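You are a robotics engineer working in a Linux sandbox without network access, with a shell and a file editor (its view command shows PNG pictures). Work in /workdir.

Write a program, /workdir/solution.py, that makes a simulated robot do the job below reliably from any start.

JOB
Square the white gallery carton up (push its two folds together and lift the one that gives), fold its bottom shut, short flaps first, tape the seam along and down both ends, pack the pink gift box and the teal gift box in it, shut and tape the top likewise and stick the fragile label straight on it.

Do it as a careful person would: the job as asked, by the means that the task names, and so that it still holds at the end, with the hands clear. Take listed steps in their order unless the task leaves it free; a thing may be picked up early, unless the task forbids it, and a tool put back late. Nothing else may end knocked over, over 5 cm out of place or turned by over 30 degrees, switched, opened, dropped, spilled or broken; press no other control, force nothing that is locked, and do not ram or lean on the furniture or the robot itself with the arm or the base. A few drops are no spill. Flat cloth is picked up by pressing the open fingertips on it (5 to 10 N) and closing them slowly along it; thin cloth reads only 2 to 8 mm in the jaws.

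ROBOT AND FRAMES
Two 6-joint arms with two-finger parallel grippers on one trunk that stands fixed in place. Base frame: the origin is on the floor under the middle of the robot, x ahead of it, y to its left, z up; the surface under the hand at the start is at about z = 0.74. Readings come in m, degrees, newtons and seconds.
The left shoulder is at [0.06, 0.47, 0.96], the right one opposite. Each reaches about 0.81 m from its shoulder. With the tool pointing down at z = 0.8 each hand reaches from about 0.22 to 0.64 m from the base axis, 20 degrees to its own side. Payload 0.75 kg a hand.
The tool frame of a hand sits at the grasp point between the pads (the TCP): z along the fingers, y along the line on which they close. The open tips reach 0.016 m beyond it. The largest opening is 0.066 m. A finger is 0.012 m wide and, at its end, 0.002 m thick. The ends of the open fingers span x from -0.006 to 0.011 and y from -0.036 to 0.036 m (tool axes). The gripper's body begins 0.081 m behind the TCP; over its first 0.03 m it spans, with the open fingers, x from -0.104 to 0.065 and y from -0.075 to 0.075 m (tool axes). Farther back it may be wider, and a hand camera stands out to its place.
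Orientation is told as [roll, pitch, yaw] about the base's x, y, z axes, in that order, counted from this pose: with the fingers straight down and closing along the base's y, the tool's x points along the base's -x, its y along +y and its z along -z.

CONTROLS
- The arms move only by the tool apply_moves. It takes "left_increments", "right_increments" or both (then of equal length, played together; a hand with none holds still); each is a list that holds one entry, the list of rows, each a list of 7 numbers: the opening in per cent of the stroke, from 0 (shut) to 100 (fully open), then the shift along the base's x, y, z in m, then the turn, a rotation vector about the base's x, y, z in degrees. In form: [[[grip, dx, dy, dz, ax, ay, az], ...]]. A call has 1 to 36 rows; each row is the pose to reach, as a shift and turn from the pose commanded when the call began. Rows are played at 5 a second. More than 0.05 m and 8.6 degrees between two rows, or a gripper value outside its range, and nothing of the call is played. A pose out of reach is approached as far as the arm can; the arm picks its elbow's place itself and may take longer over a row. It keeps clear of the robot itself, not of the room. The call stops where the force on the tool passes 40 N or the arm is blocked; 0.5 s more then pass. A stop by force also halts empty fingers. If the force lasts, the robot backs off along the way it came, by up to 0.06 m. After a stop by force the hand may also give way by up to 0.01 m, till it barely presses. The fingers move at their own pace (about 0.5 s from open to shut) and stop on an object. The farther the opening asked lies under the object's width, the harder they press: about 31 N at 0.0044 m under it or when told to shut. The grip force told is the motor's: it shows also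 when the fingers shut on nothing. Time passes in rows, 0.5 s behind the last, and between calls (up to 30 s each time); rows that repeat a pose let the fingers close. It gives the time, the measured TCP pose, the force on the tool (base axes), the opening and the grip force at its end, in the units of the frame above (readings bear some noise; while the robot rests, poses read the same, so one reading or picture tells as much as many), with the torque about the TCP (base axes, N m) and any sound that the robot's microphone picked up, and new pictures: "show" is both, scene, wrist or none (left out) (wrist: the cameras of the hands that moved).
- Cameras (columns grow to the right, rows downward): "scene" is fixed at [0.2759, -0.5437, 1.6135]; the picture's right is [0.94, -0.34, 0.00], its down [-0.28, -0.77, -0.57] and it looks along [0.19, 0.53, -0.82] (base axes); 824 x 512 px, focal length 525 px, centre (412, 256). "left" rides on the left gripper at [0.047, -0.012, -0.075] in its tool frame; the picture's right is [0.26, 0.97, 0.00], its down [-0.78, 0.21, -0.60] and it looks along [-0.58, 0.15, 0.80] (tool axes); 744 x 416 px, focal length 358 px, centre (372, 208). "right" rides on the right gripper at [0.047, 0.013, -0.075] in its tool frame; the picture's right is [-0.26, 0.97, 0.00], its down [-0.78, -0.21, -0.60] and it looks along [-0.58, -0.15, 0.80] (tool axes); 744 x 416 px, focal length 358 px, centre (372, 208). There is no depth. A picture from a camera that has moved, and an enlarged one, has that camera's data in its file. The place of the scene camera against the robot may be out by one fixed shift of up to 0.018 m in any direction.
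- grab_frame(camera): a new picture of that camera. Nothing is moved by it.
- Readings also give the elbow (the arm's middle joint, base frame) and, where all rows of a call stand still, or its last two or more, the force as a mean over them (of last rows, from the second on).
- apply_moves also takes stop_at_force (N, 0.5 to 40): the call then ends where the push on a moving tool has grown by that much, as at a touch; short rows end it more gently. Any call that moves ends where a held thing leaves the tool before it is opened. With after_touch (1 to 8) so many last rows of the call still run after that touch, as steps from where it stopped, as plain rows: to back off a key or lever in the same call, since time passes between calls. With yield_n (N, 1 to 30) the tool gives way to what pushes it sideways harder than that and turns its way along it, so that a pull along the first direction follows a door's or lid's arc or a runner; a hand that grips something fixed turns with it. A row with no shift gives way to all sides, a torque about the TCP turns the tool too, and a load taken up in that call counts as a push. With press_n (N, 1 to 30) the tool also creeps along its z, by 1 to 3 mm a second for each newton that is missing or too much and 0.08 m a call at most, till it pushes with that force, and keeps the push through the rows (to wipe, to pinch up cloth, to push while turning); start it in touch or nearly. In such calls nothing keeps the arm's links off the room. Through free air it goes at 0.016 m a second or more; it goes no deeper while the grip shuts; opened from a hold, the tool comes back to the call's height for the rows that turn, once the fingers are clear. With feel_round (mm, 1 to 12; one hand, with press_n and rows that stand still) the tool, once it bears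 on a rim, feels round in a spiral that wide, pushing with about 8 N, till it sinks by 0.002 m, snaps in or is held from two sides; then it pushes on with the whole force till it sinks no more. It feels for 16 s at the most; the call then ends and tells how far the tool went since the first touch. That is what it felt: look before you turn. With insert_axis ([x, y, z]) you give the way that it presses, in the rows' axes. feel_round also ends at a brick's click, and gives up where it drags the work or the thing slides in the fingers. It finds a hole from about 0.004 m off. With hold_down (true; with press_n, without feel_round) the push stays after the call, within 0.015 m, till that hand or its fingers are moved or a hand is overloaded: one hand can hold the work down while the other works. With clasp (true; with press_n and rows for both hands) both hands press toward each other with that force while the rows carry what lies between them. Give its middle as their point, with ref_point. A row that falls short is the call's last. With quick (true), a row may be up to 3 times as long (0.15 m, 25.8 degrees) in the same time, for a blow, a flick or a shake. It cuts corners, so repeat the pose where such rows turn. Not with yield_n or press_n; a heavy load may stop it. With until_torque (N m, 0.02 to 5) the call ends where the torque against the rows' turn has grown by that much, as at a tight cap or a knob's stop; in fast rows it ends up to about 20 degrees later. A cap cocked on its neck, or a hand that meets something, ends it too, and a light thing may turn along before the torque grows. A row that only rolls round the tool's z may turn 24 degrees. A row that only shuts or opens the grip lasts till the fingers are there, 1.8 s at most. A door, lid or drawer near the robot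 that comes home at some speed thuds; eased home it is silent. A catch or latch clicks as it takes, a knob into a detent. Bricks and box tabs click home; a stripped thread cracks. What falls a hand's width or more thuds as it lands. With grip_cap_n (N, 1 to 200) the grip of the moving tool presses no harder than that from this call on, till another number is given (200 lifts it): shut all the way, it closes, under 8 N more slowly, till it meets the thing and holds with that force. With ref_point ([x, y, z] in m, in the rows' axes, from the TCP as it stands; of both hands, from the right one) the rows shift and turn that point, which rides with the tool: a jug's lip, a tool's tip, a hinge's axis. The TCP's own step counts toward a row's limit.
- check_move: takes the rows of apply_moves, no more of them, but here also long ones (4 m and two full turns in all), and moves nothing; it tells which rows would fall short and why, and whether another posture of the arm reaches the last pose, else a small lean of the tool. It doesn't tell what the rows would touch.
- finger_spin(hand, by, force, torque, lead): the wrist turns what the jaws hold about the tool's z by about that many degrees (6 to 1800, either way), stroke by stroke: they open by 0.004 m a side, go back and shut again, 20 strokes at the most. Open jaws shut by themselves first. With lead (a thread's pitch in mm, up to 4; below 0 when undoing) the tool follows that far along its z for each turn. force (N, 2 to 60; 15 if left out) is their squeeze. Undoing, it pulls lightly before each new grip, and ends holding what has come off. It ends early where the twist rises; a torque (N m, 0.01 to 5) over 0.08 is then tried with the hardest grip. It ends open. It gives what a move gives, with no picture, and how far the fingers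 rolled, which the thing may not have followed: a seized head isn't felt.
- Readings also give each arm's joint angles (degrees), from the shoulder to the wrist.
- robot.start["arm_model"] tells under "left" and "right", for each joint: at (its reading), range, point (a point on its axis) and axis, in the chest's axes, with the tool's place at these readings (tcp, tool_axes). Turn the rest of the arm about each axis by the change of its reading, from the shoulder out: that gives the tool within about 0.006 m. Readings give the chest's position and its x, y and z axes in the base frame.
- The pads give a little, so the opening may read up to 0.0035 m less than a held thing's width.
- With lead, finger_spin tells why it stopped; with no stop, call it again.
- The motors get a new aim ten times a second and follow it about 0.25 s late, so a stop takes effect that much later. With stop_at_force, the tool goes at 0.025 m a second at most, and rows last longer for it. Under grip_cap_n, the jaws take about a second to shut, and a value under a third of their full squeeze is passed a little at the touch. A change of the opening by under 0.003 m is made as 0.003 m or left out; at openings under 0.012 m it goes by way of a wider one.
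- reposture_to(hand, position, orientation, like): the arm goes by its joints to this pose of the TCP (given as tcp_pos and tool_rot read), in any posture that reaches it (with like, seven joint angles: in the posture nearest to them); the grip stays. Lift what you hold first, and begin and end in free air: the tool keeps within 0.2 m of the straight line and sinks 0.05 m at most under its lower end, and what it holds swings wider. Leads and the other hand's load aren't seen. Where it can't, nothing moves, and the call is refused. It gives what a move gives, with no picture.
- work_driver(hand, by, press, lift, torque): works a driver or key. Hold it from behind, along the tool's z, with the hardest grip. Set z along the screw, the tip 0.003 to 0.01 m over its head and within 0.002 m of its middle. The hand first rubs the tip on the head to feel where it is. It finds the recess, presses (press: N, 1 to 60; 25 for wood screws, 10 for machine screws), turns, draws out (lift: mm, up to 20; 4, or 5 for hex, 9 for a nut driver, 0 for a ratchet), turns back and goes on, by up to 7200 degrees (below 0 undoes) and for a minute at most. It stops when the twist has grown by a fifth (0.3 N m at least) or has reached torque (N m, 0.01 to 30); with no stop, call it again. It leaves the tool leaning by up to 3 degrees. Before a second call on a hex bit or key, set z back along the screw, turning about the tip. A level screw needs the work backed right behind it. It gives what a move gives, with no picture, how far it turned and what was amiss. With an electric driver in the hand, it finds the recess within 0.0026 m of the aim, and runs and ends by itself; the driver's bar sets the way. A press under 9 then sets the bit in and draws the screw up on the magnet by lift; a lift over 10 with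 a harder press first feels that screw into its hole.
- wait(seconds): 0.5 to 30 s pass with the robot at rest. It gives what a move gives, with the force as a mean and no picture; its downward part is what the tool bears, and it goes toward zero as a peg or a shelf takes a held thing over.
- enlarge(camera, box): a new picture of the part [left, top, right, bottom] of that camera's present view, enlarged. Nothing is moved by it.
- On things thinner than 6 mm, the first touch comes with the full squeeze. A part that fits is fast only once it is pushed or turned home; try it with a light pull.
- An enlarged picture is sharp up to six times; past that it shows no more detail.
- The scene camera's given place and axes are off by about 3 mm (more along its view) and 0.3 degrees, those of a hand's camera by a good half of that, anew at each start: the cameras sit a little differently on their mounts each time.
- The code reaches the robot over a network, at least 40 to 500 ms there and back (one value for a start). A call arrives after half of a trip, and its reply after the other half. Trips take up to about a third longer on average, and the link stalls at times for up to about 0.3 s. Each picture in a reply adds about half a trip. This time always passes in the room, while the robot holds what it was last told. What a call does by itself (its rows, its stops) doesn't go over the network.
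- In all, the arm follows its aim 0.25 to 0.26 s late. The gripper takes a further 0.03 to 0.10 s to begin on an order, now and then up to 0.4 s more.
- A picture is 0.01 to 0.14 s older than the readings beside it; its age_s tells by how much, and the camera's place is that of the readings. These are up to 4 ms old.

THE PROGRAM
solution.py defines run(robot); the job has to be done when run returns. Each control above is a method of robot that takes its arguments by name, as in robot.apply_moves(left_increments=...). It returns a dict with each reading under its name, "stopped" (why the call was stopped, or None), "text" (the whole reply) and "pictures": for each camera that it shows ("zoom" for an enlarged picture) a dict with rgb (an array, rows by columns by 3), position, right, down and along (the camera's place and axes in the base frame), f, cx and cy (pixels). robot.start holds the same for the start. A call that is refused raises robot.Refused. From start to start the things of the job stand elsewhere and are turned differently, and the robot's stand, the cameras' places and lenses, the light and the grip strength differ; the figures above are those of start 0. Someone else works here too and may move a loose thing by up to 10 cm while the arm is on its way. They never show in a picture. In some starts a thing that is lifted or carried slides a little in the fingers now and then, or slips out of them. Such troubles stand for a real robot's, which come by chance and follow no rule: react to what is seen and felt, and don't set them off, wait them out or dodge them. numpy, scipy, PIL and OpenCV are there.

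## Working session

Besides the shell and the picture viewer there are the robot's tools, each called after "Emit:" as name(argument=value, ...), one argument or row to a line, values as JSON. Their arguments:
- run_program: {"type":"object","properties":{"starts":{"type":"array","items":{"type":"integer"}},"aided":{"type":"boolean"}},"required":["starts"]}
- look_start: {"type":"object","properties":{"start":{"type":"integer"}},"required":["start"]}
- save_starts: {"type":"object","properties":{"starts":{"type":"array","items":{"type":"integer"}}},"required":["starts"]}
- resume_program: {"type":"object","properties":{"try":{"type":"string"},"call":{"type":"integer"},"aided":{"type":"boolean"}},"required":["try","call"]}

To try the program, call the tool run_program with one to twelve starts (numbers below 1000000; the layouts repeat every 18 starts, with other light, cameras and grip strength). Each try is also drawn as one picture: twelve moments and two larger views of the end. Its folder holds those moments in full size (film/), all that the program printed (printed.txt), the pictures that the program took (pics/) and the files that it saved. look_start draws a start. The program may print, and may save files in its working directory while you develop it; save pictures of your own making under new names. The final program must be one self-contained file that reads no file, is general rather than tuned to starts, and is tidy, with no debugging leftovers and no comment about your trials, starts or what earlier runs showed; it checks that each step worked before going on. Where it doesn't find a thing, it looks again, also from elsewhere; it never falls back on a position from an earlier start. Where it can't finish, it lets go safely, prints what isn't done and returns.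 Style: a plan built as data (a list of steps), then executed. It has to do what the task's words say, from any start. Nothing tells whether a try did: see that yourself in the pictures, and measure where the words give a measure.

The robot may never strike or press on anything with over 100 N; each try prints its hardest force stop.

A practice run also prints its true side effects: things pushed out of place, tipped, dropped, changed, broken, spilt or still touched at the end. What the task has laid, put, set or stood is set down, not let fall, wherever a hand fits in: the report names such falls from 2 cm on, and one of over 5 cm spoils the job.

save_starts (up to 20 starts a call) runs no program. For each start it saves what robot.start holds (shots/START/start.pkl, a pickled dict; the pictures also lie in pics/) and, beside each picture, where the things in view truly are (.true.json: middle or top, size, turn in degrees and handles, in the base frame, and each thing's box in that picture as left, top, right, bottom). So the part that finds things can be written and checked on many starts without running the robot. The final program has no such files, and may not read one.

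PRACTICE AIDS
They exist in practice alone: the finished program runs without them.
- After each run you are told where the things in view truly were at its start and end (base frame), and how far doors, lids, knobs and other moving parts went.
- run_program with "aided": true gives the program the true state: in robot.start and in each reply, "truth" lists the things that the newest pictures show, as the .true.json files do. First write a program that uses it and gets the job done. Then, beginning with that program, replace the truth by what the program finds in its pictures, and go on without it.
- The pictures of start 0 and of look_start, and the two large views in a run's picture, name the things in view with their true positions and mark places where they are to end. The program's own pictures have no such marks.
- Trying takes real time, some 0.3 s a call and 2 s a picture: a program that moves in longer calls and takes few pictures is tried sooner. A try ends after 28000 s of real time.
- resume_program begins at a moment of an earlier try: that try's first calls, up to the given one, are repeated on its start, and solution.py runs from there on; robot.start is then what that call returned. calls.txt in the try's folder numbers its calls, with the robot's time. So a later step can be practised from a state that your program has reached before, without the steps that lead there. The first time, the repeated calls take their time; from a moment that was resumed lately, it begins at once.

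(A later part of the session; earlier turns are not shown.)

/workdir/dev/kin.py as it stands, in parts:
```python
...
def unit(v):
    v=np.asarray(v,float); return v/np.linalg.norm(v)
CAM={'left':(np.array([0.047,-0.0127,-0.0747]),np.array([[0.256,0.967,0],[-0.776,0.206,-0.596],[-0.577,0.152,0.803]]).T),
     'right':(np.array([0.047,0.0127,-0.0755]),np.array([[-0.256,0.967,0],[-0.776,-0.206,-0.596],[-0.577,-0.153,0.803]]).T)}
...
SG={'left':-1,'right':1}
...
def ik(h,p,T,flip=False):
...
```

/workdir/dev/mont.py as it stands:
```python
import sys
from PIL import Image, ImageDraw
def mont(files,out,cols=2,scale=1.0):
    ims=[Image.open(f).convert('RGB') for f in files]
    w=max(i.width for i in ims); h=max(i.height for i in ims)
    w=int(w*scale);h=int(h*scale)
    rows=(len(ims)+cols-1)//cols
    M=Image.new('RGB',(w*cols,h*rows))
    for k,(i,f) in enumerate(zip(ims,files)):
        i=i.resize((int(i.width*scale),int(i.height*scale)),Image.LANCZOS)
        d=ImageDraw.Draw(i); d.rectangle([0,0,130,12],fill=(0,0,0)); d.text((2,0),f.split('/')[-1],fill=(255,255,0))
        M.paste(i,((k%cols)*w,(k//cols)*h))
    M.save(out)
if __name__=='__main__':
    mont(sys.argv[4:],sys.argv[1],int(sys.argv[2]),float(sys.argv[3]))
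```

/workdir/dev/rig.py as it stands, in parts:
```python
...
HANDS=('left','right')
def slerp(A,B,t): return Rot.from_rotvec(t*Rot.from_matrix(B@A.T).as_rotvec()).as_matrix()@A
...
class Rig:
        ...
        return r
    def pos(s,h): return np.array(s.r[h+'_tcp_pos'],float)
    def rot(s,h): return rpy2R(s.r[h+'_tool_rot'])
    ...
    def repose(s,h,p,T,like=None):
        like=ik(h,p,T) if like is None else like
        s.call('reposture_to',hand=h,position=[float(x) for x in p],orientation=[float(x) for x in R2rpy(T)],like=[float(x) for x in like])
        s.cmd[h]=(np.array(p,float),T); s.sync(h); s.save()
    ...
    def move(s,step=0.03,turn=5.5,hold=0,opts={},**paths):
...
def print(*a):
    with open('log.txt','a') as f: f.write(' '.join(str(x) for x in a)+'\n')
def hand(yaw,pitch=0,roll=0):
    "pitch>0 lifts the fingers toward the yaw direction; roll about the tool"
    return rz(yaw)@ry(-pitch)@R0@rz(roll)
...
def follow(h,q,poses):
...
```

```bash
cd /workdir; d=$(dev/last); cat $d/log.txt; python3 dev/mont.py pics/m.png 2 0.7 $(ls $d/pics/*.png | tail -4)
```

```text
[3] t=6 l p[ 0.3471 -0.0451  0.799 ] e[0 0 4] a0.4 F[ 0.5 -3.   3. ] w0.066 g0.1
[3] t=6 r p[ 0.3901 -0.2639  0.8012] e[ 0 -1  2] a0.4 F[ 0.9 -0.6  5. ] w0.066 g0.1
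[4] t=8 l p[ 0.3463 -0.0475  0.7739] e[-1 -3  3] a0.4 F[-4.2 13.9  5.4] w0.066 g0.1
[4] t=8 r p[ 0.3932 -0.2632  0.7741] e[3 0 2] a0.5 F[-5.7 -1.7  5.1] w0.066 g0.1
-0.0007482322781408035 -0.0005482322781408255
[8] t=13 l p[ 0.3453 -0.0471  0.7801] e[-2 -2  1] a0.5 F[-4.1 13.5  4.8] w0.066 g0.0
[10] t=15 l p[ 0.3717 -0.0468  0.7799] e[ 0 -2  0] a0.5 F[-6.8 14.3  4.4] w0.066 g0.1
[10] [0.475, -0.02, 0.742] -91.0 0 th 2.0 bot L0 R-0 F0 B0 top L0 R-0 F0 B0
[12] t=16 l p[ 0.3732 -0.0487  0.774 ] e[ 1 -4  2] a1.0 F[-2.3  2.4  3.1] w0.066 g0.1
[12] [0.477, -0.02, 0.742] -92.0 0 th 2.0 bot L0 R-0 F0 B0 top L0 R-0 F0 B0
```

View /workdir/pics/m.png

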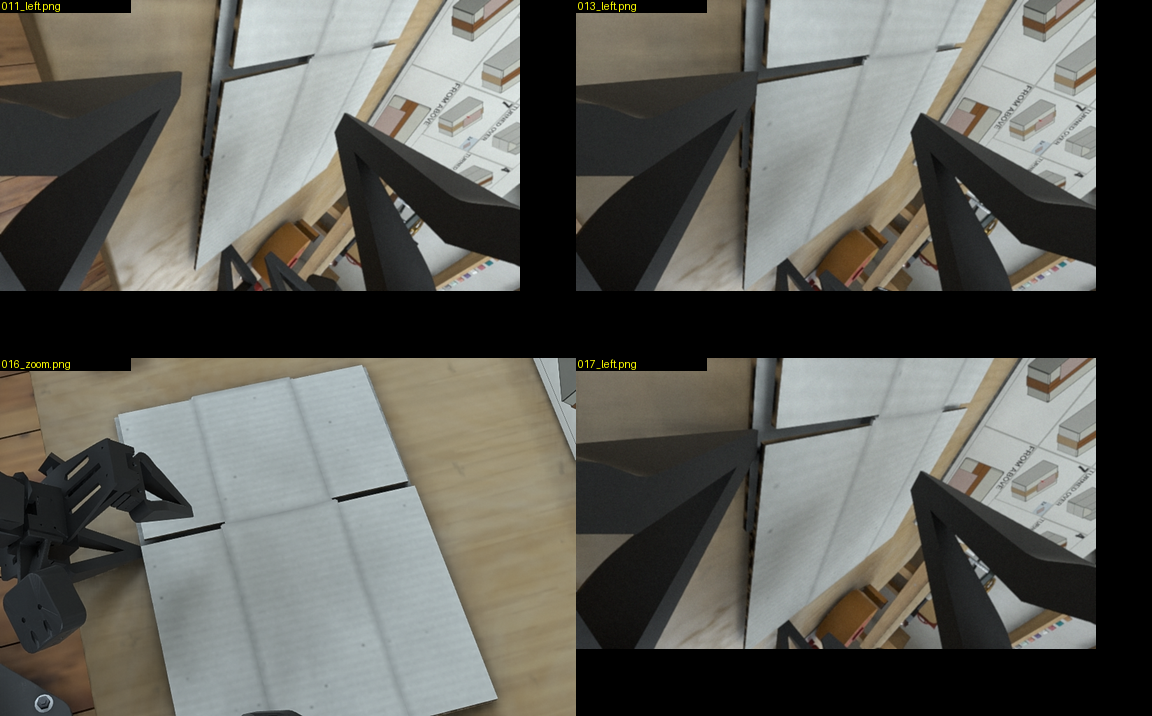

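```bash
cd /workdir; ls runs/019_start6 runs/019_start6/pics; cat dev/ov.py; python3 - <<'E'
import json
d=json.load(open('/workdir/shots/7/pics/000_right.true.json'))
print(type(d), d.keys() if isinstance(d,dict) else '')
for t in (d if isinstance(d,list) else d['things']): print(t['name'],t.get('box'))
E
```

```text
runs/019_start6:
calls.txt
film
film.png
log.txt
pics
printed.txt
solution.py
st

runs/019_start6/pics:
000_left.json
000_left.png
000_right.json
000_right.png
000_scene.json
000_scene.png
011_left.json
011_left.png
013_left.json
013_left.png
016_zoom.json
016_zoom.png
017_left.json
017_left.png
import sys; sys.path.insert(0,'/workdir/dev')
exec(open('/workdir/dev/kin.py').read()); exec(open('/workdir/dev/rig.py').read())
import cv2
from PIL import Image
def things(s):
    seen={}
    for c in ('scene','left','right'):
        for t in json.load(open(f'/workdir/shots/{s}/pics/000_{c}.true.json'))['things']: seen[t['name']]=t
    return seen
if __name__=='__main__':
  ims=[]
  for s in (0,3,4,7,9,13):
    d=pickle.load(open(f'/workdir/shots/{s}/start.pkl','rb')); T=things(s)
    c=np.array(T['white gallery carton']['centre'])
    pts=[c+[dx,dy,0.009] for dx in (-.121,-.05,.05,.121) for dy in (0.1,-0.04,-0.24)]
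    p=d['pictures']['right']; im=p['rgb'].copy()
    for u in proj(p,pts): cv2.circle(im,tuple(int(round(x)) for x in u),3,(255,0,0),-1)
    ims.append(im)
  Image.fromarray(np.vstack([np.hstack(ims[i:i+2]) for i in (0,2,4)])).save('/workdir/pics/m.png')
<class 'dict'> dict_keys(['time_s', 'things'])
white gallery carton None
pink gift box None
white gallery carton inside None
teal gift box [618, 0, 744, 62]
fragile label None
white gallery carton left bottom flap [349, 0, 509, 39]
white gallery carton front bottom flap [342, 0, 356, 34]
white gallery carton left wall [355, 0, 518, 135]
white gallery carton back bottom flap [114, 0, 350, 83]
white gallery carton back wall [158, 33, 380, 171]
white gallery carton left top flap [381, 111, 507, 189]
white gallery carton front top flap [376, 134, 508, 189]
white gallery carton back top flap [212, 139, 389, 214]
label feeder [660, 105, 744, 250]
```

```bash
cd /workdir; cat > dev/c1.py <<'E'
def run(robot):
    g=Rig(robot); rng=np.random.default_rng(5)
    c=np.array(g.truth['teal gift box']['centre'])+[0,-0.33,0]; c[2]=0.745
    data=[]
    park={h:(np.array([0.33,-SG[h]*0.42,1.05]),hand(SG[h]*20,10)) for h in HANDS}
    g.repose('right',*park['right']); g.repose('left',*park['left'])
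    def rec(cam):
        pic=g.pic(cam); data.append(dict(cam=cam,pic=pic,r={k:v for k,v in g.r.items() if k not in('pictures','text')},truth=dict(g.truth)))
    rec('scene')
    for h in HANDS:
        for i in range(14):
            while 1:
                T=hand(SG[h]*rng.uniform(-20,100),rng.uniform(-25,35),rng.uniform(-70,70))
                o,R=CAM[h]; d=T@R@unit([0,-0.2,1]); tgt=c+rng.uniform(-1,1,3)*[0.05,0.08,0]
                p=tgt-d*rng.uniform(0.27,0.42)-T@o
                q=ik(h,p,T)
                if q is None or not(0.9<p[2]<1.1) or not(0.24<p[0]<c[0]+0.08) or SG[h]*p[1]<-0.12 or q[1]>60 or not 15<q[5]<120 or abs(q[6])>160 or (p-0.2*T[:,2])[2]<1.0: continue
                a=g.aim[h]; ok=follow(h,g.q(h),[(a[0]+(p-a[0])*t,slerp(a[1],T,t)) for t in np.linspace(0,1,12)])
                if ok is None: break
            g.move(**{h:[(p,T)]},hold=2); rec(h)
        g.repose(h,*park[h])
    rec('scene')
    pickle.dump(data,open('data.pkl','wb'))
E
DRY=6 dev/mk dev/c1.py; python3 dev/dry.py 7; python3 dev/dry.py 2
```

```text
dry ok
dry ok
dry ok
```

Emit:
run_program(
  starts=[6,7,2],
  aided=true,
)

```text
start 6: the program ran to its end; ended at 94 s after 62 calls; force stops 0; side effects: none; picture: runs/020_start6/film.png
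truly, at the start (base frame, m): white gallery carton middle [0.47, -0.02, 0.742], turned -90.0 degrees; pink gift box middle [0.379, 0.22, 0.757], turned -93.0 degrees; white gallery carton inside top [0.425, -0.02, 0.813], turned -90.0 degrees; teal gift box middle [0.473, 0.229, 0.757], turned -105.0 degrees; fragile label middle [0.585, 0.26, 0.815], turned -93.0 degrees; white gallery carton front bottom flap middle [0.384, -0.02, 0.742], turned to 0.0 degrees (shut 90.0, open 0.0); white gallery carton left bottom flap middle [0.388, 0.01, 0.748], turned to 0.0 degrees (shut 90.0, open 0.0); white gallery carton back bottom flap middle [0.384, -0.16, 0.751], turned to 0.0 degrees (shut 90.0, open 0.0); label feeder middle [0.611, 0.259, 0.777], turned -93.0 degrees; white gallery carton right bottom flap middle [0.388, -0.19, 0.744], turned to -0.0 degrees (shut 90.0, open 0.0); white gallery carton left wall middle [0.47, 0.01, 0.748], turned to 2.0 degrees (shut 90.0, open 0.0); white gallery carton back wall middle [0.47, -0.16, 0.751], turned to 178.0 degrees (shut 90.0, open 0.0); white gallery carton right wall middle [0.47, -0.19, 0.744], turned to 2.0 degrees (shut 90.0, open 0.0); white gallery carton left top flap middle [0.552, 0.01, 0.748], turned to 0.0 degrees (shut 90.0, open 0.0); white gallery carton front top flap middle [0.556, -0.02, 0.742], turned to 0.0 degrees (shut 90.0, open 0.0); white gallery carton back top flap middle [0.556, -0.16, 0.751], turned to 0.0 degrees (shut 90.0, open 0.0)
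truly, at the end (base frame, m): white gallery carton middle [0.47, -0.02, 0.742], turned -90.0 degrees; pink gift box middle [0.379, 0.22, 0.757], turned -93.0 degrees; white gallery carton inside top [0.425, -0.02, 0.813], turned -90.0 degrees; teal gift box middle [0.473, 0.229, 0.757], turned -105.0 degrees; fragile label middle [0.585, 0.26, 0.815], turned -93.0 degrees; red tape gun middle [0.503, -0.453, 0.769], turned 10.0 degrees; white gallery carton right bottom flap middle [0.388, -0.19, 0.744], turned to -0.0 degrees (shut 90.0, open 0.0); white gallery carton back bottom flap middle [0.384, -0.16, 0.751], turned to 0.0 degrees (shut 90.0, open 0.0); white gallery carton right wall middle [0.47, -0.19, 0.744], turned to 2.0 degrees (shut 90.0, open 0.0); white gallery carton back wall middle [0.47, -0.16, 0.751], turned to 178.0 degrees (shut 90.0, open 0.0); label feeder middle [0.611, 0.259, 0.777], turned -93.0 degrees; white gallery carton right top flap middle [0.552, -0.19, 0.744], turned to -0.0 degrees (shut 90.0, open 0.0)
truly, parts that move: white gallery carton front bottom flap turns from 90 (shut) to 0 (open) degrees: 0 at the start, 0 to 0 on the way, 0 at the end; white gallery carton left bottom flap turns from 90 (shut) to 0 (open) degrees: 0 at the start, 0 to 0 on the way, 0 at the end; white gallery carton back bottom flap turns from 90 (shut) to 0 (open) degrees: 0 at the start, 0 to 0 on the way, 0 at the end; white gallery carton right bottom flap turns from 90 (shut) to 0 (open) degrees: -0 at the start, -0 to -0 on the way, -0 at the end; white gallery carton left wall turns from 90 (shut) to 0 (open) degrees: 2 at the start, 2 to 2 on the way, 2 at the end; white gallery carton back wall turns from 90 (shut) to 0 (open) degrees: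 178 at the start, 178 to 178 on the way, 178 at the end; white gallery carton right wall turns from 90 (shut) to 0 (open) degrees: 2 at the start, 2 to 2 on the way, 2 at the end; white gallery carton left top flap turns from 90 (shut) to 0 (open) degrees: 0 at the start, 0 to 0 on the way, 0 at the end

start 7: the program ran to its end; ended at 109 s after 62 calls; force stops 0; side effects: none; picture: runs/020_start7/film.png
truly, at the start (base frame, m): white gallery carton middle [0.42, -0.02, 0.742], turned -90.0 degrees; pink gift box middle [0.302, 0.265, 0.757], turned -81.0 degrees; white gallery carton inside top [0.375, -0.02, 0.813], turned -90.0 degrees; teal gift box middle [0.408, 0.231, 0.757], turned -88.0 degrees; fragile label middle [0.542, 0.253, 0.815], turned -86.0 degrees; white gallery carton left bottom flap middle [0.338, 0.01, 0.748], turned to 0.0 degrees (shut 90.0, open 0.0); white gallery carton front bottom flap middle [0.334, -0.02, 0.742], turned to 0.0 degrees (shut 90.0, open 0.0); white gallery carton left wall middle [0.42, 0.01, 0.748], turned to 2.0 degrees (shut 90.0, open 0.0); white gallery carton back bottom flap middle [0.334, -0.16, 0.751], turned to 0.0 degrees (shut 90.0, open 0.0); white gallery carton back wall middle [0.42, -0.16, 0.751], turned to 178.0 degrees (shut 90.0, open 0.0); white gallery carton left top flap middle [0.502, 0.01, 0.748], turned to 0.0 degrees (shut 90.0, open 0.0); white gallery carton front top flap middle [0.506, -0.02, 0.742], turned to 0.0 degrees (shut 90.0, open 0.0); white gallery carton back top flap middle [0.506, -0.16, 0.751], turned to 0.0 degrees (shut 90.0, open 0.0); label feeder middle [0.568, 0.254, 0.777], turned -86.0 degrees
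truly, at the end (base frame, m): white gallery carton middle [0.42, -0.02, 0.742], turned -90.0 degrees; pink gift box middle [0.302, 0.265, 0.757], turned -81.0 degrees; white gallery carton inside top [0.375, -0.02, 0.813], turned -90.0 degrees; teal gift box middle [0.408, 0.231, 0.757], turned -88.0 degrees; fragile label middle [0.542, 0.253, 0.815], turned -86.0 degrees; red tape gun middle [0.45, -0.435, 0.769], turned 20.0 degrees; white gallery carton right bottom flap middle [0.338, -0.19, 0.744], turned to -0.0 degrees (shut 90.0, open 0.0); white gallery carton right wall middle [0.42, -0.19, 0.744], turned to 2.0 degrees (shut 90.0, open 0.0); white gallery carton back bottom flap middle [0.334, -0.16, 0.751], turned to 0.0 degrees (shut 90.0, open 0.0); label feeder middle [0.568, 0.254, 0.777], turned -86.0 degrees; white gallery carton back wall middle [0.42, -0.16, 0.751], turned to 178.0 degrees (shut 90.0, open 0.0); white gallery carton right top flap middle [0.502, -0.19, 0.744], turned to -0.0 degrees (shut 90.0, open 0.0); white gallery carton back top flap middle [0.506, -0.16, 0.751], turned to 0.0 degrees (shut 90.0, open 0.0)
truly, parts that move: white gallery carton left bottom flap turns from 90 (shut) to 0 (open) degrees: 0 at the start, 0 to 0 on the way, 0 at the end; white gallery carton front bottom flap turns from 90 (shut) to 0 (open) degrees: 0 at the start, 0 to 0 on the way, 0 at the end; white gallery carton left wall turns from 90 (shut) to 0 (open) degrees: 2 at the start, 2 to 2 on the way, 2 at the end; white gallery carton back bottom flap turns from 90 (shut) to 0 (open) degrees: 0 at the start, 0 to 0 on the way, 0 at the end; white gallery carton back wall turns from 90 (shut) to 0 (open) degrees: 178 at the start, 178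 to 178 on the way, 178 at the end; white gallery carton left top flap turns from 90 (shut) to 0 (open) degrees: 0 at the start, 0 to 0 on the way, 0 at the end; white gallery carton front top flap turns from 90 (shut) to 0 (open) degrees: 0 at the start, 0 to 0 on the way, 0 at the end; white gallery carton back top flap turns from 90 (shut) to 0 (open) degrees: 0 at the start, 0 to 0 on the way, 0 at the end

start 2: the program ran to its end; ended at 81 s after 62 calls; force stops 0; side effects: none; picture: runs/020_start2/film.png
truly, at the start (base frame, m): white gallery carton middle [0.52, -0.12, 0.742], turned -90.0 degrees; pink gift box middle [0.408, 0.117, 0.757], turned -95.0 degrees; white gallery carton inside top [0.475, -0.12, 0.813], turned -90.0 degrees; teal gift box middle [0.548, 0.159, 0.757], turned -75.0 degrees; fragile label middle [0.647, 0.14, 0.815], turned -91.0 degrees; white gallery carton left bottom flap middle [0.438, -0.09, 0.748], turned to 0.0 degrees (shut 90.0, open 0.0); white gallery carton front bottom flap middle [0.434, -0.12, 0.742], turned to 0.0 degrees (shut 90.0, open 0.0); white gallery carton back bottom flap middle [0.434, -0.26, 0.751], turned to 0.0 degrees (shut 90.0, open 0.0); white gallery carton left wall middle [0.52, -0.09, 0.748], turned to 2.0 degrees (shut 90.0, open 0.0); white gallery carton back wall middle [0.52, -0.26, 0.751], turned to 178.0 degrees (shut 90.0, open 0.0); white gallery carton left top flap middle [0.602, -0.09, 0.748], turned to 0.0 degrees (shut 90.0, open 0.0); white gallery carton front top flap middle [0.606, -0.12, 0.742], turned to 0.0 degrees (shut 90.0, open 0.0); white gallery carton back top flap middle [0.606, -0.26, 0.751], turned to 0.0 degrees (shut 90.0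, open 0.0)
truly, at the end (base frame, m): white gallery carton middle [0.52, -0.12, 0.742], turned -90.0 degrees; pink gift box middle [0.408, 0.117, 0.757], turned -95.0 degrees; white gallery carton inside top [0.475, -0.12, 0.813], turned -90.0 degrees; teal gift box middle [0.548, 0.159, 0.757], turned -75.0 degrees; fragile label middle [0.647, 0.14, 0.815], turned -91.0 degrees; white gallery carton right bottom flap middle [0.438, -0.29, 0.744], turned to -0.0 degrees (shut 90.0, open 0.0); white gallery carton back bottom flap middle [0.434, -0.26, 0.751], turned to 0.0 degrees (shut 90.0, open 0.0); white gallery carton right wall middle [0.52, -0.29, 0.744], turned to 2.0 degrees (shut 90.0, open 0.0); white gallery carton back wall middle [0.52, -0.26, 0.751], turned to 178.0 degrees (shut 90.0, open 0.0); red tape gun middle [0.558, -0.536, 0.769], turned 1.0 degrees; white gallery carton back top flap middle [0.606, -0.26, 0.751], turned to 0.0 degrees (shut 90.0, open 0.0); white gallery carton front bottom flap middle [0.434, -0.12, 0.742], turned to 0.0 degrees (shut 90.0, open 0.0)
truly, parts that move: white gallery carton left bottom flap turns from 90 (shut) to 0 (open) degrees: 0 at the start, 0 to 0 on the way, 0 at the end; white gallery carton front bottom flap turns from 90 (shut) to 0 (open) degrees: 0 at the start, 0 to 0 on the way, 0 at the end; white gallery carton back bottom flap turns from 90 (shut) to 0 (open) degrees: 0 at the start, 0 to 0 on the way, 0 at the end; white gallery carton left wall turns from 90 (shut) to 0 (open) degrees: 2 at the start, 2 to 2 on the way, 2 at the end; white gallery carton back wall turns from 90 (shut) to 0 (open) degrees: 178 at the start, 178 to 178 on the way, 178 at the end; white gallery carton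 left top flap turns from 90 (shut) to 0 (open) degrees: 0 at the start, 0 to 0 on the way, 0 at the end; white gallery carton front top flap turns from 90 (shut) to 0 (open) degrees: 0 at the start, 0 to 0 on the way, 0 at the end; white gallery carton back top flap turns from 90 (shut) to 0 (open) degrees: 0 at the start, 0 to 0 on the way, 0 at the end
```

```bash
cd /workdir; ls runs/020_start6/pics | head -5; python3 dev/mont.py pics/m.png 4 0.5 $(ls runs/020_start6/pics/*.png | grep -v /000 | sed -n '1,8p;16,23p'); python3 -c "
import cv2; print(cv2.__version__, hasattr(cv2,'SIFT_create'))"
```

```text
000_left.json
000_left.png
000_right.json
000_right.png
000_scene.json
4.12.0 True
```

View /workdir/pics/m.png

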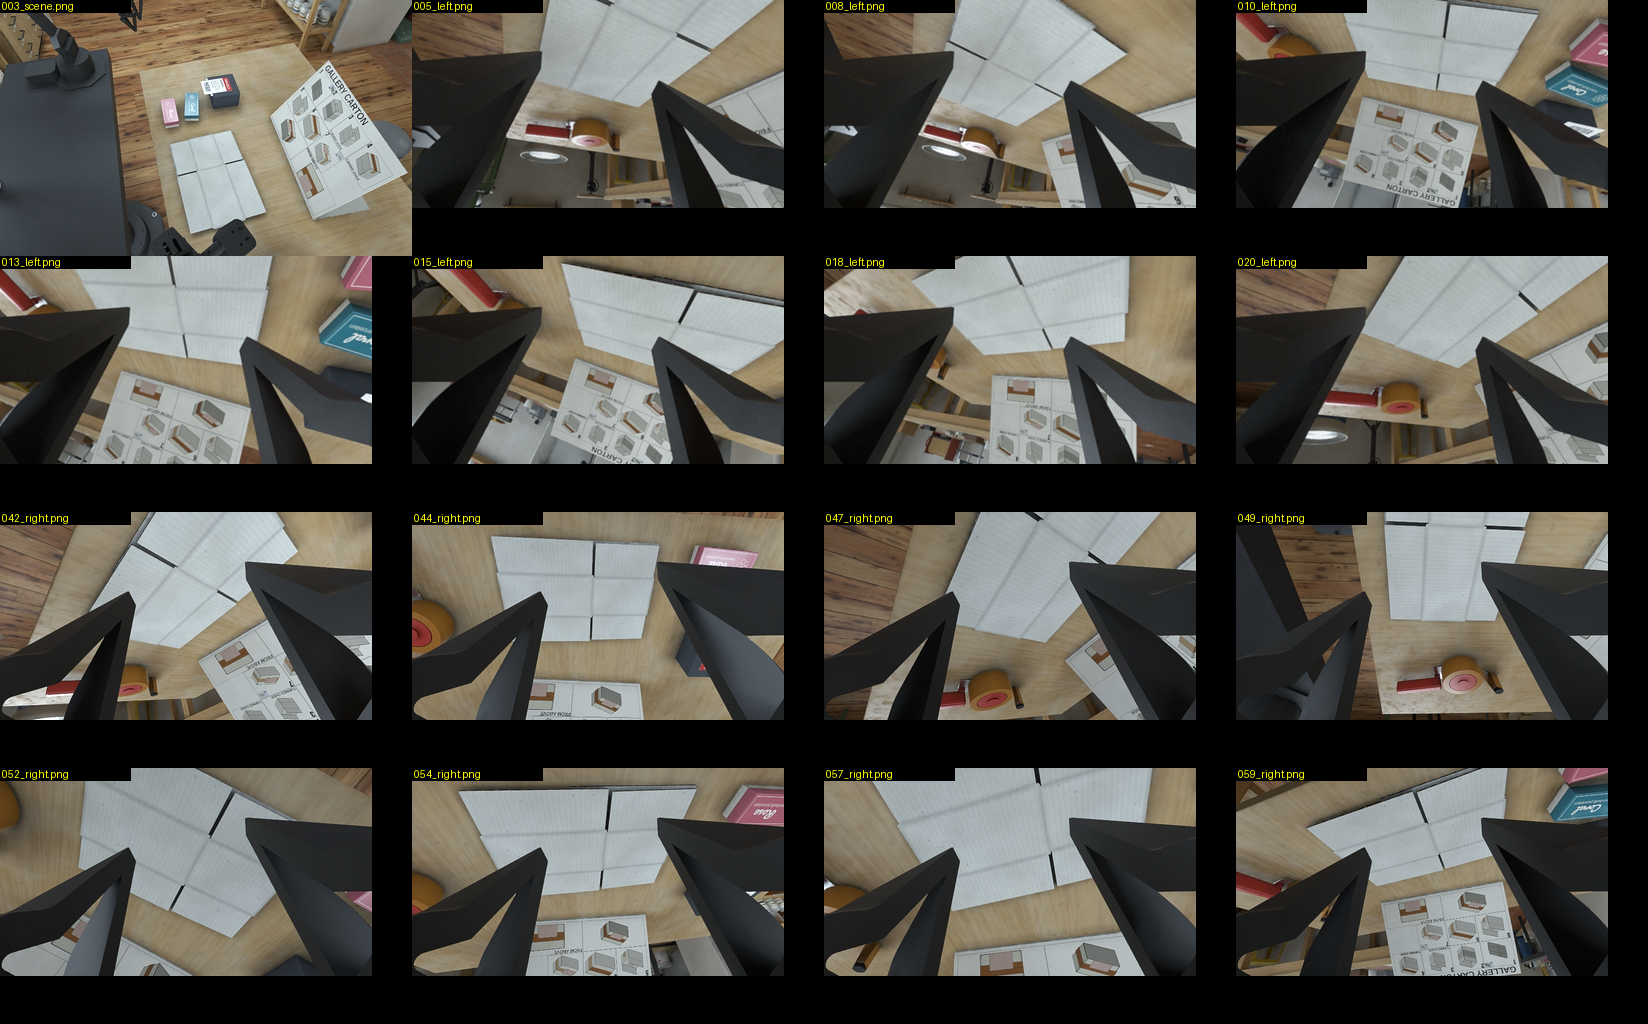

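```bash
cd /workdir; cat > dev/cal1.py <<'E'
exec(open('/workdir/dev/kin.py').read())
import pickle,cv2,sys
from scipy.optimize import least_squares
from scipy.ndimage import map_coordinates
def cam(pic): return np.array(pic['position']),Rot.from_matrix(np.c_[pic['right'],pic['down'],pic['along']]).as_matrix()
def prj(pic,o,R,P):
    d=(P-o)@R; return np.c_[pic['cx']+pic['f']*d[:,0]/d[:,2],pic['cy']+pic['f']*d[:,1]/d[:,2]]-0.5
def zt(y): return np.where(y>-0.04,0.747+(0.1-y)*0.035,0.7521)
def model(c):
    S=[]
    for s in (-1,1):
        S+=[((s*.121,-.237),(s*.121,-.043),(s,0)),((s*.055,-.237),(s*.121,-.237),(0,-1)),((s*.055,.097),(s*.117,.097),(0,1)),
            ((s*.056,-.043),(s*.119,-.043),(0,1)),((s*.056,-.037),(s*.115,-.037),(0,-1))]
    P=[];N=[];K=[]
    for k,(a,b,n) in enumerate(S):
        m=int(np.linalg.norm(np.subtract(a,b))/0.005)
        for t in (np.arange(m)+.5)/m:
            p=np.add(a,t*np.subtract(b,a)); P.append([c[0]+p[0],c[1]+p[1],zt(p[1])]); N.append([*n,0]); K.append(k%5)
    return np.array(P),np.array(N,float),np.array(K)
def fit(pic,c):
    img=cv2.GaussianBlur(pic['rgb'].astype(np.float32),(0,0),0.7); o0,R0_=cam(pic); P,N,K=model(c)
    lum=img.mean(2); chroma=(img[...,0]-img[...,2])/(img[...,0]+img[...,2]+10)
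    poly=np.array([[c[0]+x,c[1]+y,.75] for x,y in((-.12,.097),(.12,.097),(.12,-.237),(-.12,-.237))])
    def mask(o,R):
        m=np.zeros(lum.shape,np.uint8); cv2.fillPoly(m,[prj(pic,o,R,poly).round().astype(np.int32)],1); return m>0
    fing=cv2.dilate((cv2.morphologyEx((lum<95)&(chroma<0.15)&True,0,None) if 0 else cv2.morphologyEx(((lum<100)&(chroma<0.13)).astype(np.uint8),cv2.MORPH_OPEN,np.ones((13,13)))),np.ones((9,9)))>0
    m=mask(o0,R0_)&~fing; ref=np.percentile(chroma[m],25); L=np.median(lum[m])
    card=((chroma<ref+0.07)&(lum>0.65*L)).astype(np.float32)*2-1; card[fing]=0
    pose=lambda x:(o0+x[3:],Rot.from_rotvec(x[:3]).as_matrix()@R0_)
    best=(-1e9,None); small=card[::4,::4]
    for a in np.arange(-8,9,1.):
      for b in np.arange(-8,9,1.):
        for r in (-5,-2.5,0,2.5,5):
            x=np.r_[R0_@np.radians([a,b,r]),0,0,0]; mm=np.zeros(small.shape,np.uint8); cv2.fillPoly(mm,[(prj(pic,*pose(x),poly)/4).round().astype(np.int32)],1)
            s=small[mm>0].sum()
            if s>best[0]: best=(s,x)
    x=best[1]
    for rad in (20,14,9,6,4,3,3):
        u=prj(pic,*pose(x),P); t3=np.cross(N,[0,0,1]); t=prj(pic,*pose(x),P+0.001*t3)-u; n=np.c_[t[:,1],-t[:,0]]; n/=np.linalg.norm(n,axis=1)[:,None]
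        n*=np.sign(((prj(pic,*pose(x),P+0.001*N)-u)*n).sum(1))[:,None]
        s=np.arange(-rad-2,rad+2.1,0.5); X=u[:,None]+n[:,None]*s[None,:,None]
        smp=lambda im:map_coordinates(im,[X[...,1],X[...,0]],order=1,cval=np.nan)
        v=smp(img[...,2]); ok=np.isfinite(v).all(1)&(smp(fing.astype(float)).max(1)==0)
        gr=np.nan_to_num(v[:,:-4]-v[:,4:]); j=gr.argmax(1).clip(1,gr.shape[1]-2); i=np.arange(len(j))
        a,b,cc=gr[i,j-1],gr[i,j],gr[i,j+1]; d=s[2:-2][j]+0.25*(a-cc)/np.minimum(a-2*b+cc,-1e-3); ok&=(b>12)&(np.abs(d)<rad)
        tgt=u+n*d[:,None]
        f=lambda x:np.r_[((prj(pic,*pose(x),P[ok])-tgt[ok])*n[ok]).sum(1),x[3:]/(0.005 if rad>9 else 0.03)]
        r=least_squares(f,x,loss='cauchy',f_scale=max(.4,rad/8)); x=r.x
    res=r.fun[:-3]; cov=np.linalg.inv(r.jac.T@r.jac+1e-6*np.eye(6))
    return dict(x=x,pose=pose(x),P=P[ok],K=K[ok],tgt=tgt[ok],n=n[ok],res=res,sd=np.sqrt(np.diag(cov)))
if __name__=='__main__':
  for s in (6,7,2):
    D=pickle.load(open(f'/workdir/runs/020_start{s}/data.pkl','rb')); c=D[-1]['truth']['carton']['centre']; ims=[]
    for d in D:
        f=d['fit']=fit(d['pic'],c); h=d['cam']; im=d['pic']['rgb'].copy()
        for u in prj(d['pic'],*f['pose'],f['P']): cv2.circle(im,tuple(int(round(x)) for x in u),2,(255,0,0),-1)
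        ims.append(cv2.resize(im,(372,208)))
        if h!='scene':
            o,R=f['pose']; T=R@CAM[h][1].T; p=o-T@CAM[h][0]; e=p-d['r'][h+'_tcp_pos']
        else: e=f['x'][3:]
        print(s,h[0],len(f['res']),f"{np.median(np.abs(f['res'])):.2f}",'rot',np.degrees(f['x'][:3]).round(1),'tcp',(e*1000).round(0),'sd',(f['sd'][3:]*1000).round(0).max())
    pickle.dump(D,open(f'/workdir/runs/020_start{s}/fit.pkl','wb'))
    cv2.imwrite(f'/workdir/pics/cal{s}.png',np.vstack([np.hstack(ims[i:i+5]) for i in range(0,30,5)])[...,::-1])
E
python3 dev/cal1.py
```

```text
6 s 172 0.07 rot [0.6 0.1 0.1] tcp [  8.  -1. -18.] sd 7.0
6 l 88 0.08 rot [ 1.  -2.5 -1.5] tcp [-3. -6. -1.] sd 1.0
6 l 118 0.11 rot [ 1.8 -2.2 -1.9] tcp [-3. -3. -5.] sd 2.0
6 l 106 0.14 rot [-0.6 -2.9 -1.2] tcp [-3. -9.  6.] sd 6.0
6 l 88 0.13 rot [ 0.7 -2.9 -1.7] tcp [-5. -7.  1.] sd 9.0
6 l 124 0.10 rot [-1.  -2.6 -1.9] tcp [ -6. -10.   7.] sd 1.0
6 l 136 0.15 rot [ 0.4 -2.4 -2. ] tcp [-2. -7.  2.] sd 1.0
6 l 88 0.12 rot [-0.1 -2.6 -1.1] tcp [-2. -5.  4.] sd 2.0
6 l 91 0.09 rot [ 0.6 -2.6 -0.9] tcp [-1. -6.  2.] sd 4.0
6 l 136 0.23 rot [ 0.3 -2.6  0.1] tcp [-2. -6.  2.] sd 1.0
6 l 97 0.13 rot [-0.3 -2.8 -1.4] tcp [ -2. -11.   7.] sd 3.0
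6 l 119 0.15 rot [-0.1 -2.5 -1.6] tcp [-2. -7.  5.] sd 1.0
6 l 127 0.13 rot [ 0.  -2.5 -1.3] tcp [-1. -6.  3.] sd 1.0
6 l 128 0.14 rot [ 0.6 -2.1 -1.1] tcp [ 2. -4.  2.] sd 2.0
6 l 151 0.13 rot [ 0.  -2.6 -0.7] tcp [-0. -6.  4.] sd 1.0
6 r 133 0.10 rot [ 1.6  2.8 -2. ] tcp [-1. -1. -0.] sd 1.0
6 r 137 0.15 rot [ 1.9  2.2 -0.8] tcp [ 1. -2.  3.] sd 2.0
6 r 71 0.09 rot [ 1.7  2.3 -2.4] tcp [-1. -1. -1.] sd 2.0
6 r 122 0.13 rot [ 1.7  2.  -1. ] tcp [-1.  2. -1.] sd 2.0
6 r 94 0.17 rot [ 1.8  2.8 -1.4] tcp [ 2. -2.  4.] sd 3.0
6 r 143 0.13 rot [ 1.7  2.2 -2.2] tcp [-1. -2.  1.] sd 1.0
6 r 79 0.08 rot [ 2.1  1.2 -1.8] tcp [-5. -1.  2.] sd 6.0
6 r 149 0.09 rot [ 1.3  2.6 -2.1] tcp [-1. -3. -2.] sd 1.0
6 r 143 0.12 rot [ 1.8  2.3 -1.9] tcp [-1. -1.  1.] sd 1.0
6 r 144 0.15 rot [ 2.1  2.2 -1.1] tcp [-0. -1.  2.] sd 2.0
6 r 147 0.13 rot [ 1.8  2.6 -1.6] tcp [-0. -2.  1.] sd 2.0
6 r 112 0.15 rot [ 2.   2.2 -1.5] tcp [-1. -2.  2.] sd 2.0
6 r 102 0.08 rot [ 1.9  1.5 -0.8] tcp [-2. -2. -0.] sd 2.0
6 r 104 0.17 rot [ 1.8  2.1 -2.4] tcp [-1. -3.  0.] sd 1.0
6 s 172 0.07 rot [0.6 0.1 0.1] tcp [  8.  -1. -18.] sd 7.0
7 s 172 0.06 rot [-0.   0.4 -0.2] tcp [  8.  -8. -12.] sd 7.0
7 l 101 0.16 rot [2.7 0.9 1.1] tcp [ 5.  3. -4.] sd 2.0
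7 l 152 0.30 rot [3.1 0.9 1.2] tcp [-7. -0. -2.] sd 3.0
7 l 104 0.11 rot [2.9 0.4 1.5] tcp [ 6.  4. -3.] sd 3.0
7 l 144 0.12 rot [2.6 0.5 1.5] tcp [ 9.  4. -2.] sd 1.0
7 l 108 0.13 rot [ 2.3 -0.7  2.4] tcp [ 9.  4. -1.] sd 1.0
7 l 107 0.12 rot [2.4 0.1 2.3] tcp [ 9.  4. -0.] sd 3.0
7 l 126 0.16 rot [3.  0.5 2.6] tcp [12.  5.  1.] sd 4.0
7 l 143 0.12 rot [ 2.8 -0.6  2.6] tcp [10.  5.  0.] sd 1.0
7 l 133 0.21 rot [ 3.1 -0.3  2.8] tcp [ 4.  4. -2.] sd 3.0
7 l 78 0.14 rot [ 2.1 -1.   2.7] tcp [12.  5.  0.] sd 2.0
7 l 110 0.10 rot [ 2.2 -0.9  2.3] tcp [11.  4.  1.] sd 1.0
7 l 120 0.11 rot [2.9 0.2 2. ] tcp [11.  5.  1.] sd 2.0
7 l 151 0.16 rot [3.  0.4 3.1] tcp [ 0.  6. -2.] sd 2.0
7 l 130 0.10 rot [ 2.6 -0.8  2.5] tcp [12.  5.  1.] sd 1.0
7 r 148 0.09 rot [-2.3 -0.5  1.6] tcp [ 8. -3.  3.] sd 1.0
7 r 134 0.10 rot [-1.6  0.8  1.7] tcp [ 6. -5.  1.] sd 2.0
7 r 112 0.08 rot [-2.5 -0.3  1.2] tcp [ 7. -3. -1.] sd 3.0
7 r 139 0.11 rot [-1.7  0.1  2. ] tcp [ 7. -6. -0.] sd 2.0
7 r 144 0.15 rot [-1.5  0.6  2. ] tcp [ 6. -5. -1.] sd 3.0
7 r 160 0.14 rot [-1.8  0.4  1.4] tcp [ 6. -4.  3.] sd 1.0
7 r 78 0.07 rot [-2.4 -0.4  2.1] tcp [ 7. -4.  1.] sd 2.0
7 r 102 0.09 rot [-2.4 -0.3  1.9] tcp [ 5. -4. -2.] sd 2.0
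7 r 106 0.13 rot [-2.  1.  2.] tcp [ 8. -5.  5.] sd 2.0
7 r 128 0.16 rot [-2.1  0.3  1.8] tcp [ 5. -3. -1.] sd 2.0
7 r 85 0.13 rot [-2.  -0.1  2.4] tcp [ 2. -5. -1.] sd 2.0
7 r 77 0.12 rot [-2.   0.2  1.9] tcp [ 3. -4.  1.] sd 2.0
7 r 114 0.13 rot [-2.4 -0.2  1.6] tcp [ 2. -3. -6.] sd 3.0
7 r 148 0.10 rot [-2.2 -0.3  2.2] tcp [ 7. -5. -1.] sd 1.0
7 s 172 0.05 rot [-0.   0.4 -0.2] tcp [  8.  -8. -13.] sd 7.0
2 s 160 0.08 rot [-0.  -0.2 -0. ] tcp [  4.  -9. -15.] sd 12.0
2 l 113 0.12 rot [ 0.4 -2.6 -4.6] tcp [-2. -4. -3.] sd 3.0
2 l 72 0.12 rot [ 1.1 -2.2 -4.6] tcp [-1. -4. -1.] sd 5.0
2 l 121 0.11 rot [ 1.1 -2.  -4.7] tcp [ 1. -3. -2.] sd 2.0
2 l 130 0.10 rot [ 1.2 -0.7 -4.8] tcp [ 1. -3. -1.] sd 1.0
2 l 94 0.11 rot [ 2.1 -2.5 -4.3] tcp [-11.  -5.  -3.] sd 5.0
2 l 129 0.15 rot [ 0.4 -2.1 -4.8] tcp [-2. -3. -3.] sd 4.0
2 l 103 0.13 rot [ 1.1 -1.9 -4.6] tcp [ 2. -4. -1.] sd 2.0
2 l 126 0.13 rot [ 1.1 -2.4 -4.5] tcp [-5. -3. -3.] sd 4.0
2 l 127 0.11 rot [ 0.8 -2.  -4.7] tcp [ 1. -3. -1.] sd 1.0
2 l 123 0.10 rot [ 1.2 -0.9 -4.9] tcp [-2. -4. -3.] sd 5.0
2 l 168 0.11 rot [ 1.8 -1.3 -5. ] tcp [ 1. -4. -2.] sd 2.0
2 l 170 0.11 rot [ 1.8 -0.2 -5. ] tcp [ 1. -3. -2.] sd 2.0
2 l 117 0.13 rot [ 0.4 -2.6 -4.4] tcp [-6. -4. -2.] sd 6.0
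2 l 114 0.14 rot [ 2.5 -1.5 -4.4] tcp [-1. -4. -1.] sd 4.0
2 r 144 0.12 rot [-1.2 -0.2 -6.8] tcp [ 4. -2. -1.] sd 2.0
2 r 153 0.12 rot [-0.6  0.7 -6.5] tcp [ 3. -2. -1.] sd 1.0
2 r 119 0.12 rot [ 0.3 -0.6 -6.4] tcp [ 3. -2. -2.] sd 2.0
2 r 92 0.15 rot [-1.2 -0.1 -6.8] tcp [ 3. -1. -2.] sd 3.0
2 r 139 0.16 rot [ 0.5  0.1 -6.1] tcp [ 3. -3. -1.] sd 1.0
2 r 142 0.18 rot [-1.4  0.5 -6.7] tcp [ 1. -2. -3.] sd 1.0
2 r 150 0.13 rot [ 0.3 -0.2 -6.5] tcp [ 5. -1. -1.] sd 2.0
2 r 70 0.11 rot [-1.1  0.3 -6.5] tcp [ 1. -3. -1.] sd 2.0
2 r 150 0.10 rot [ 0.6 -0.2 -6. ] tcp [ 4. -4. -1.] sd 1.0
2 r 132 0.11 rot [-0.1  0.6 -6.2] tcp [ 3. -2. -1.] sd 1.0
2 r 103 0.13 rot [ 0.1 -0.5 -6.5] tcp [ 3. -2. -2.] sd 2.0
2 r 68 0.24 rot [ 2.7  1.7 -5.7] tcp [  0. -59.   1.] sd 3.0
2 r 103 0.17 rot [-0.1 -0.2 -6.4] tcp [ 4. -2. -3.] sd 2.0
2 r 135 0.19 rot [ 0.9 -1.3 -6.5] tcp [ 5. -1. -2.] sd 2.0
2 s 160 0.08 rot [-0.  -0.2 -0.1] tcp [  4.  -9. -15.] sd 12.0
```

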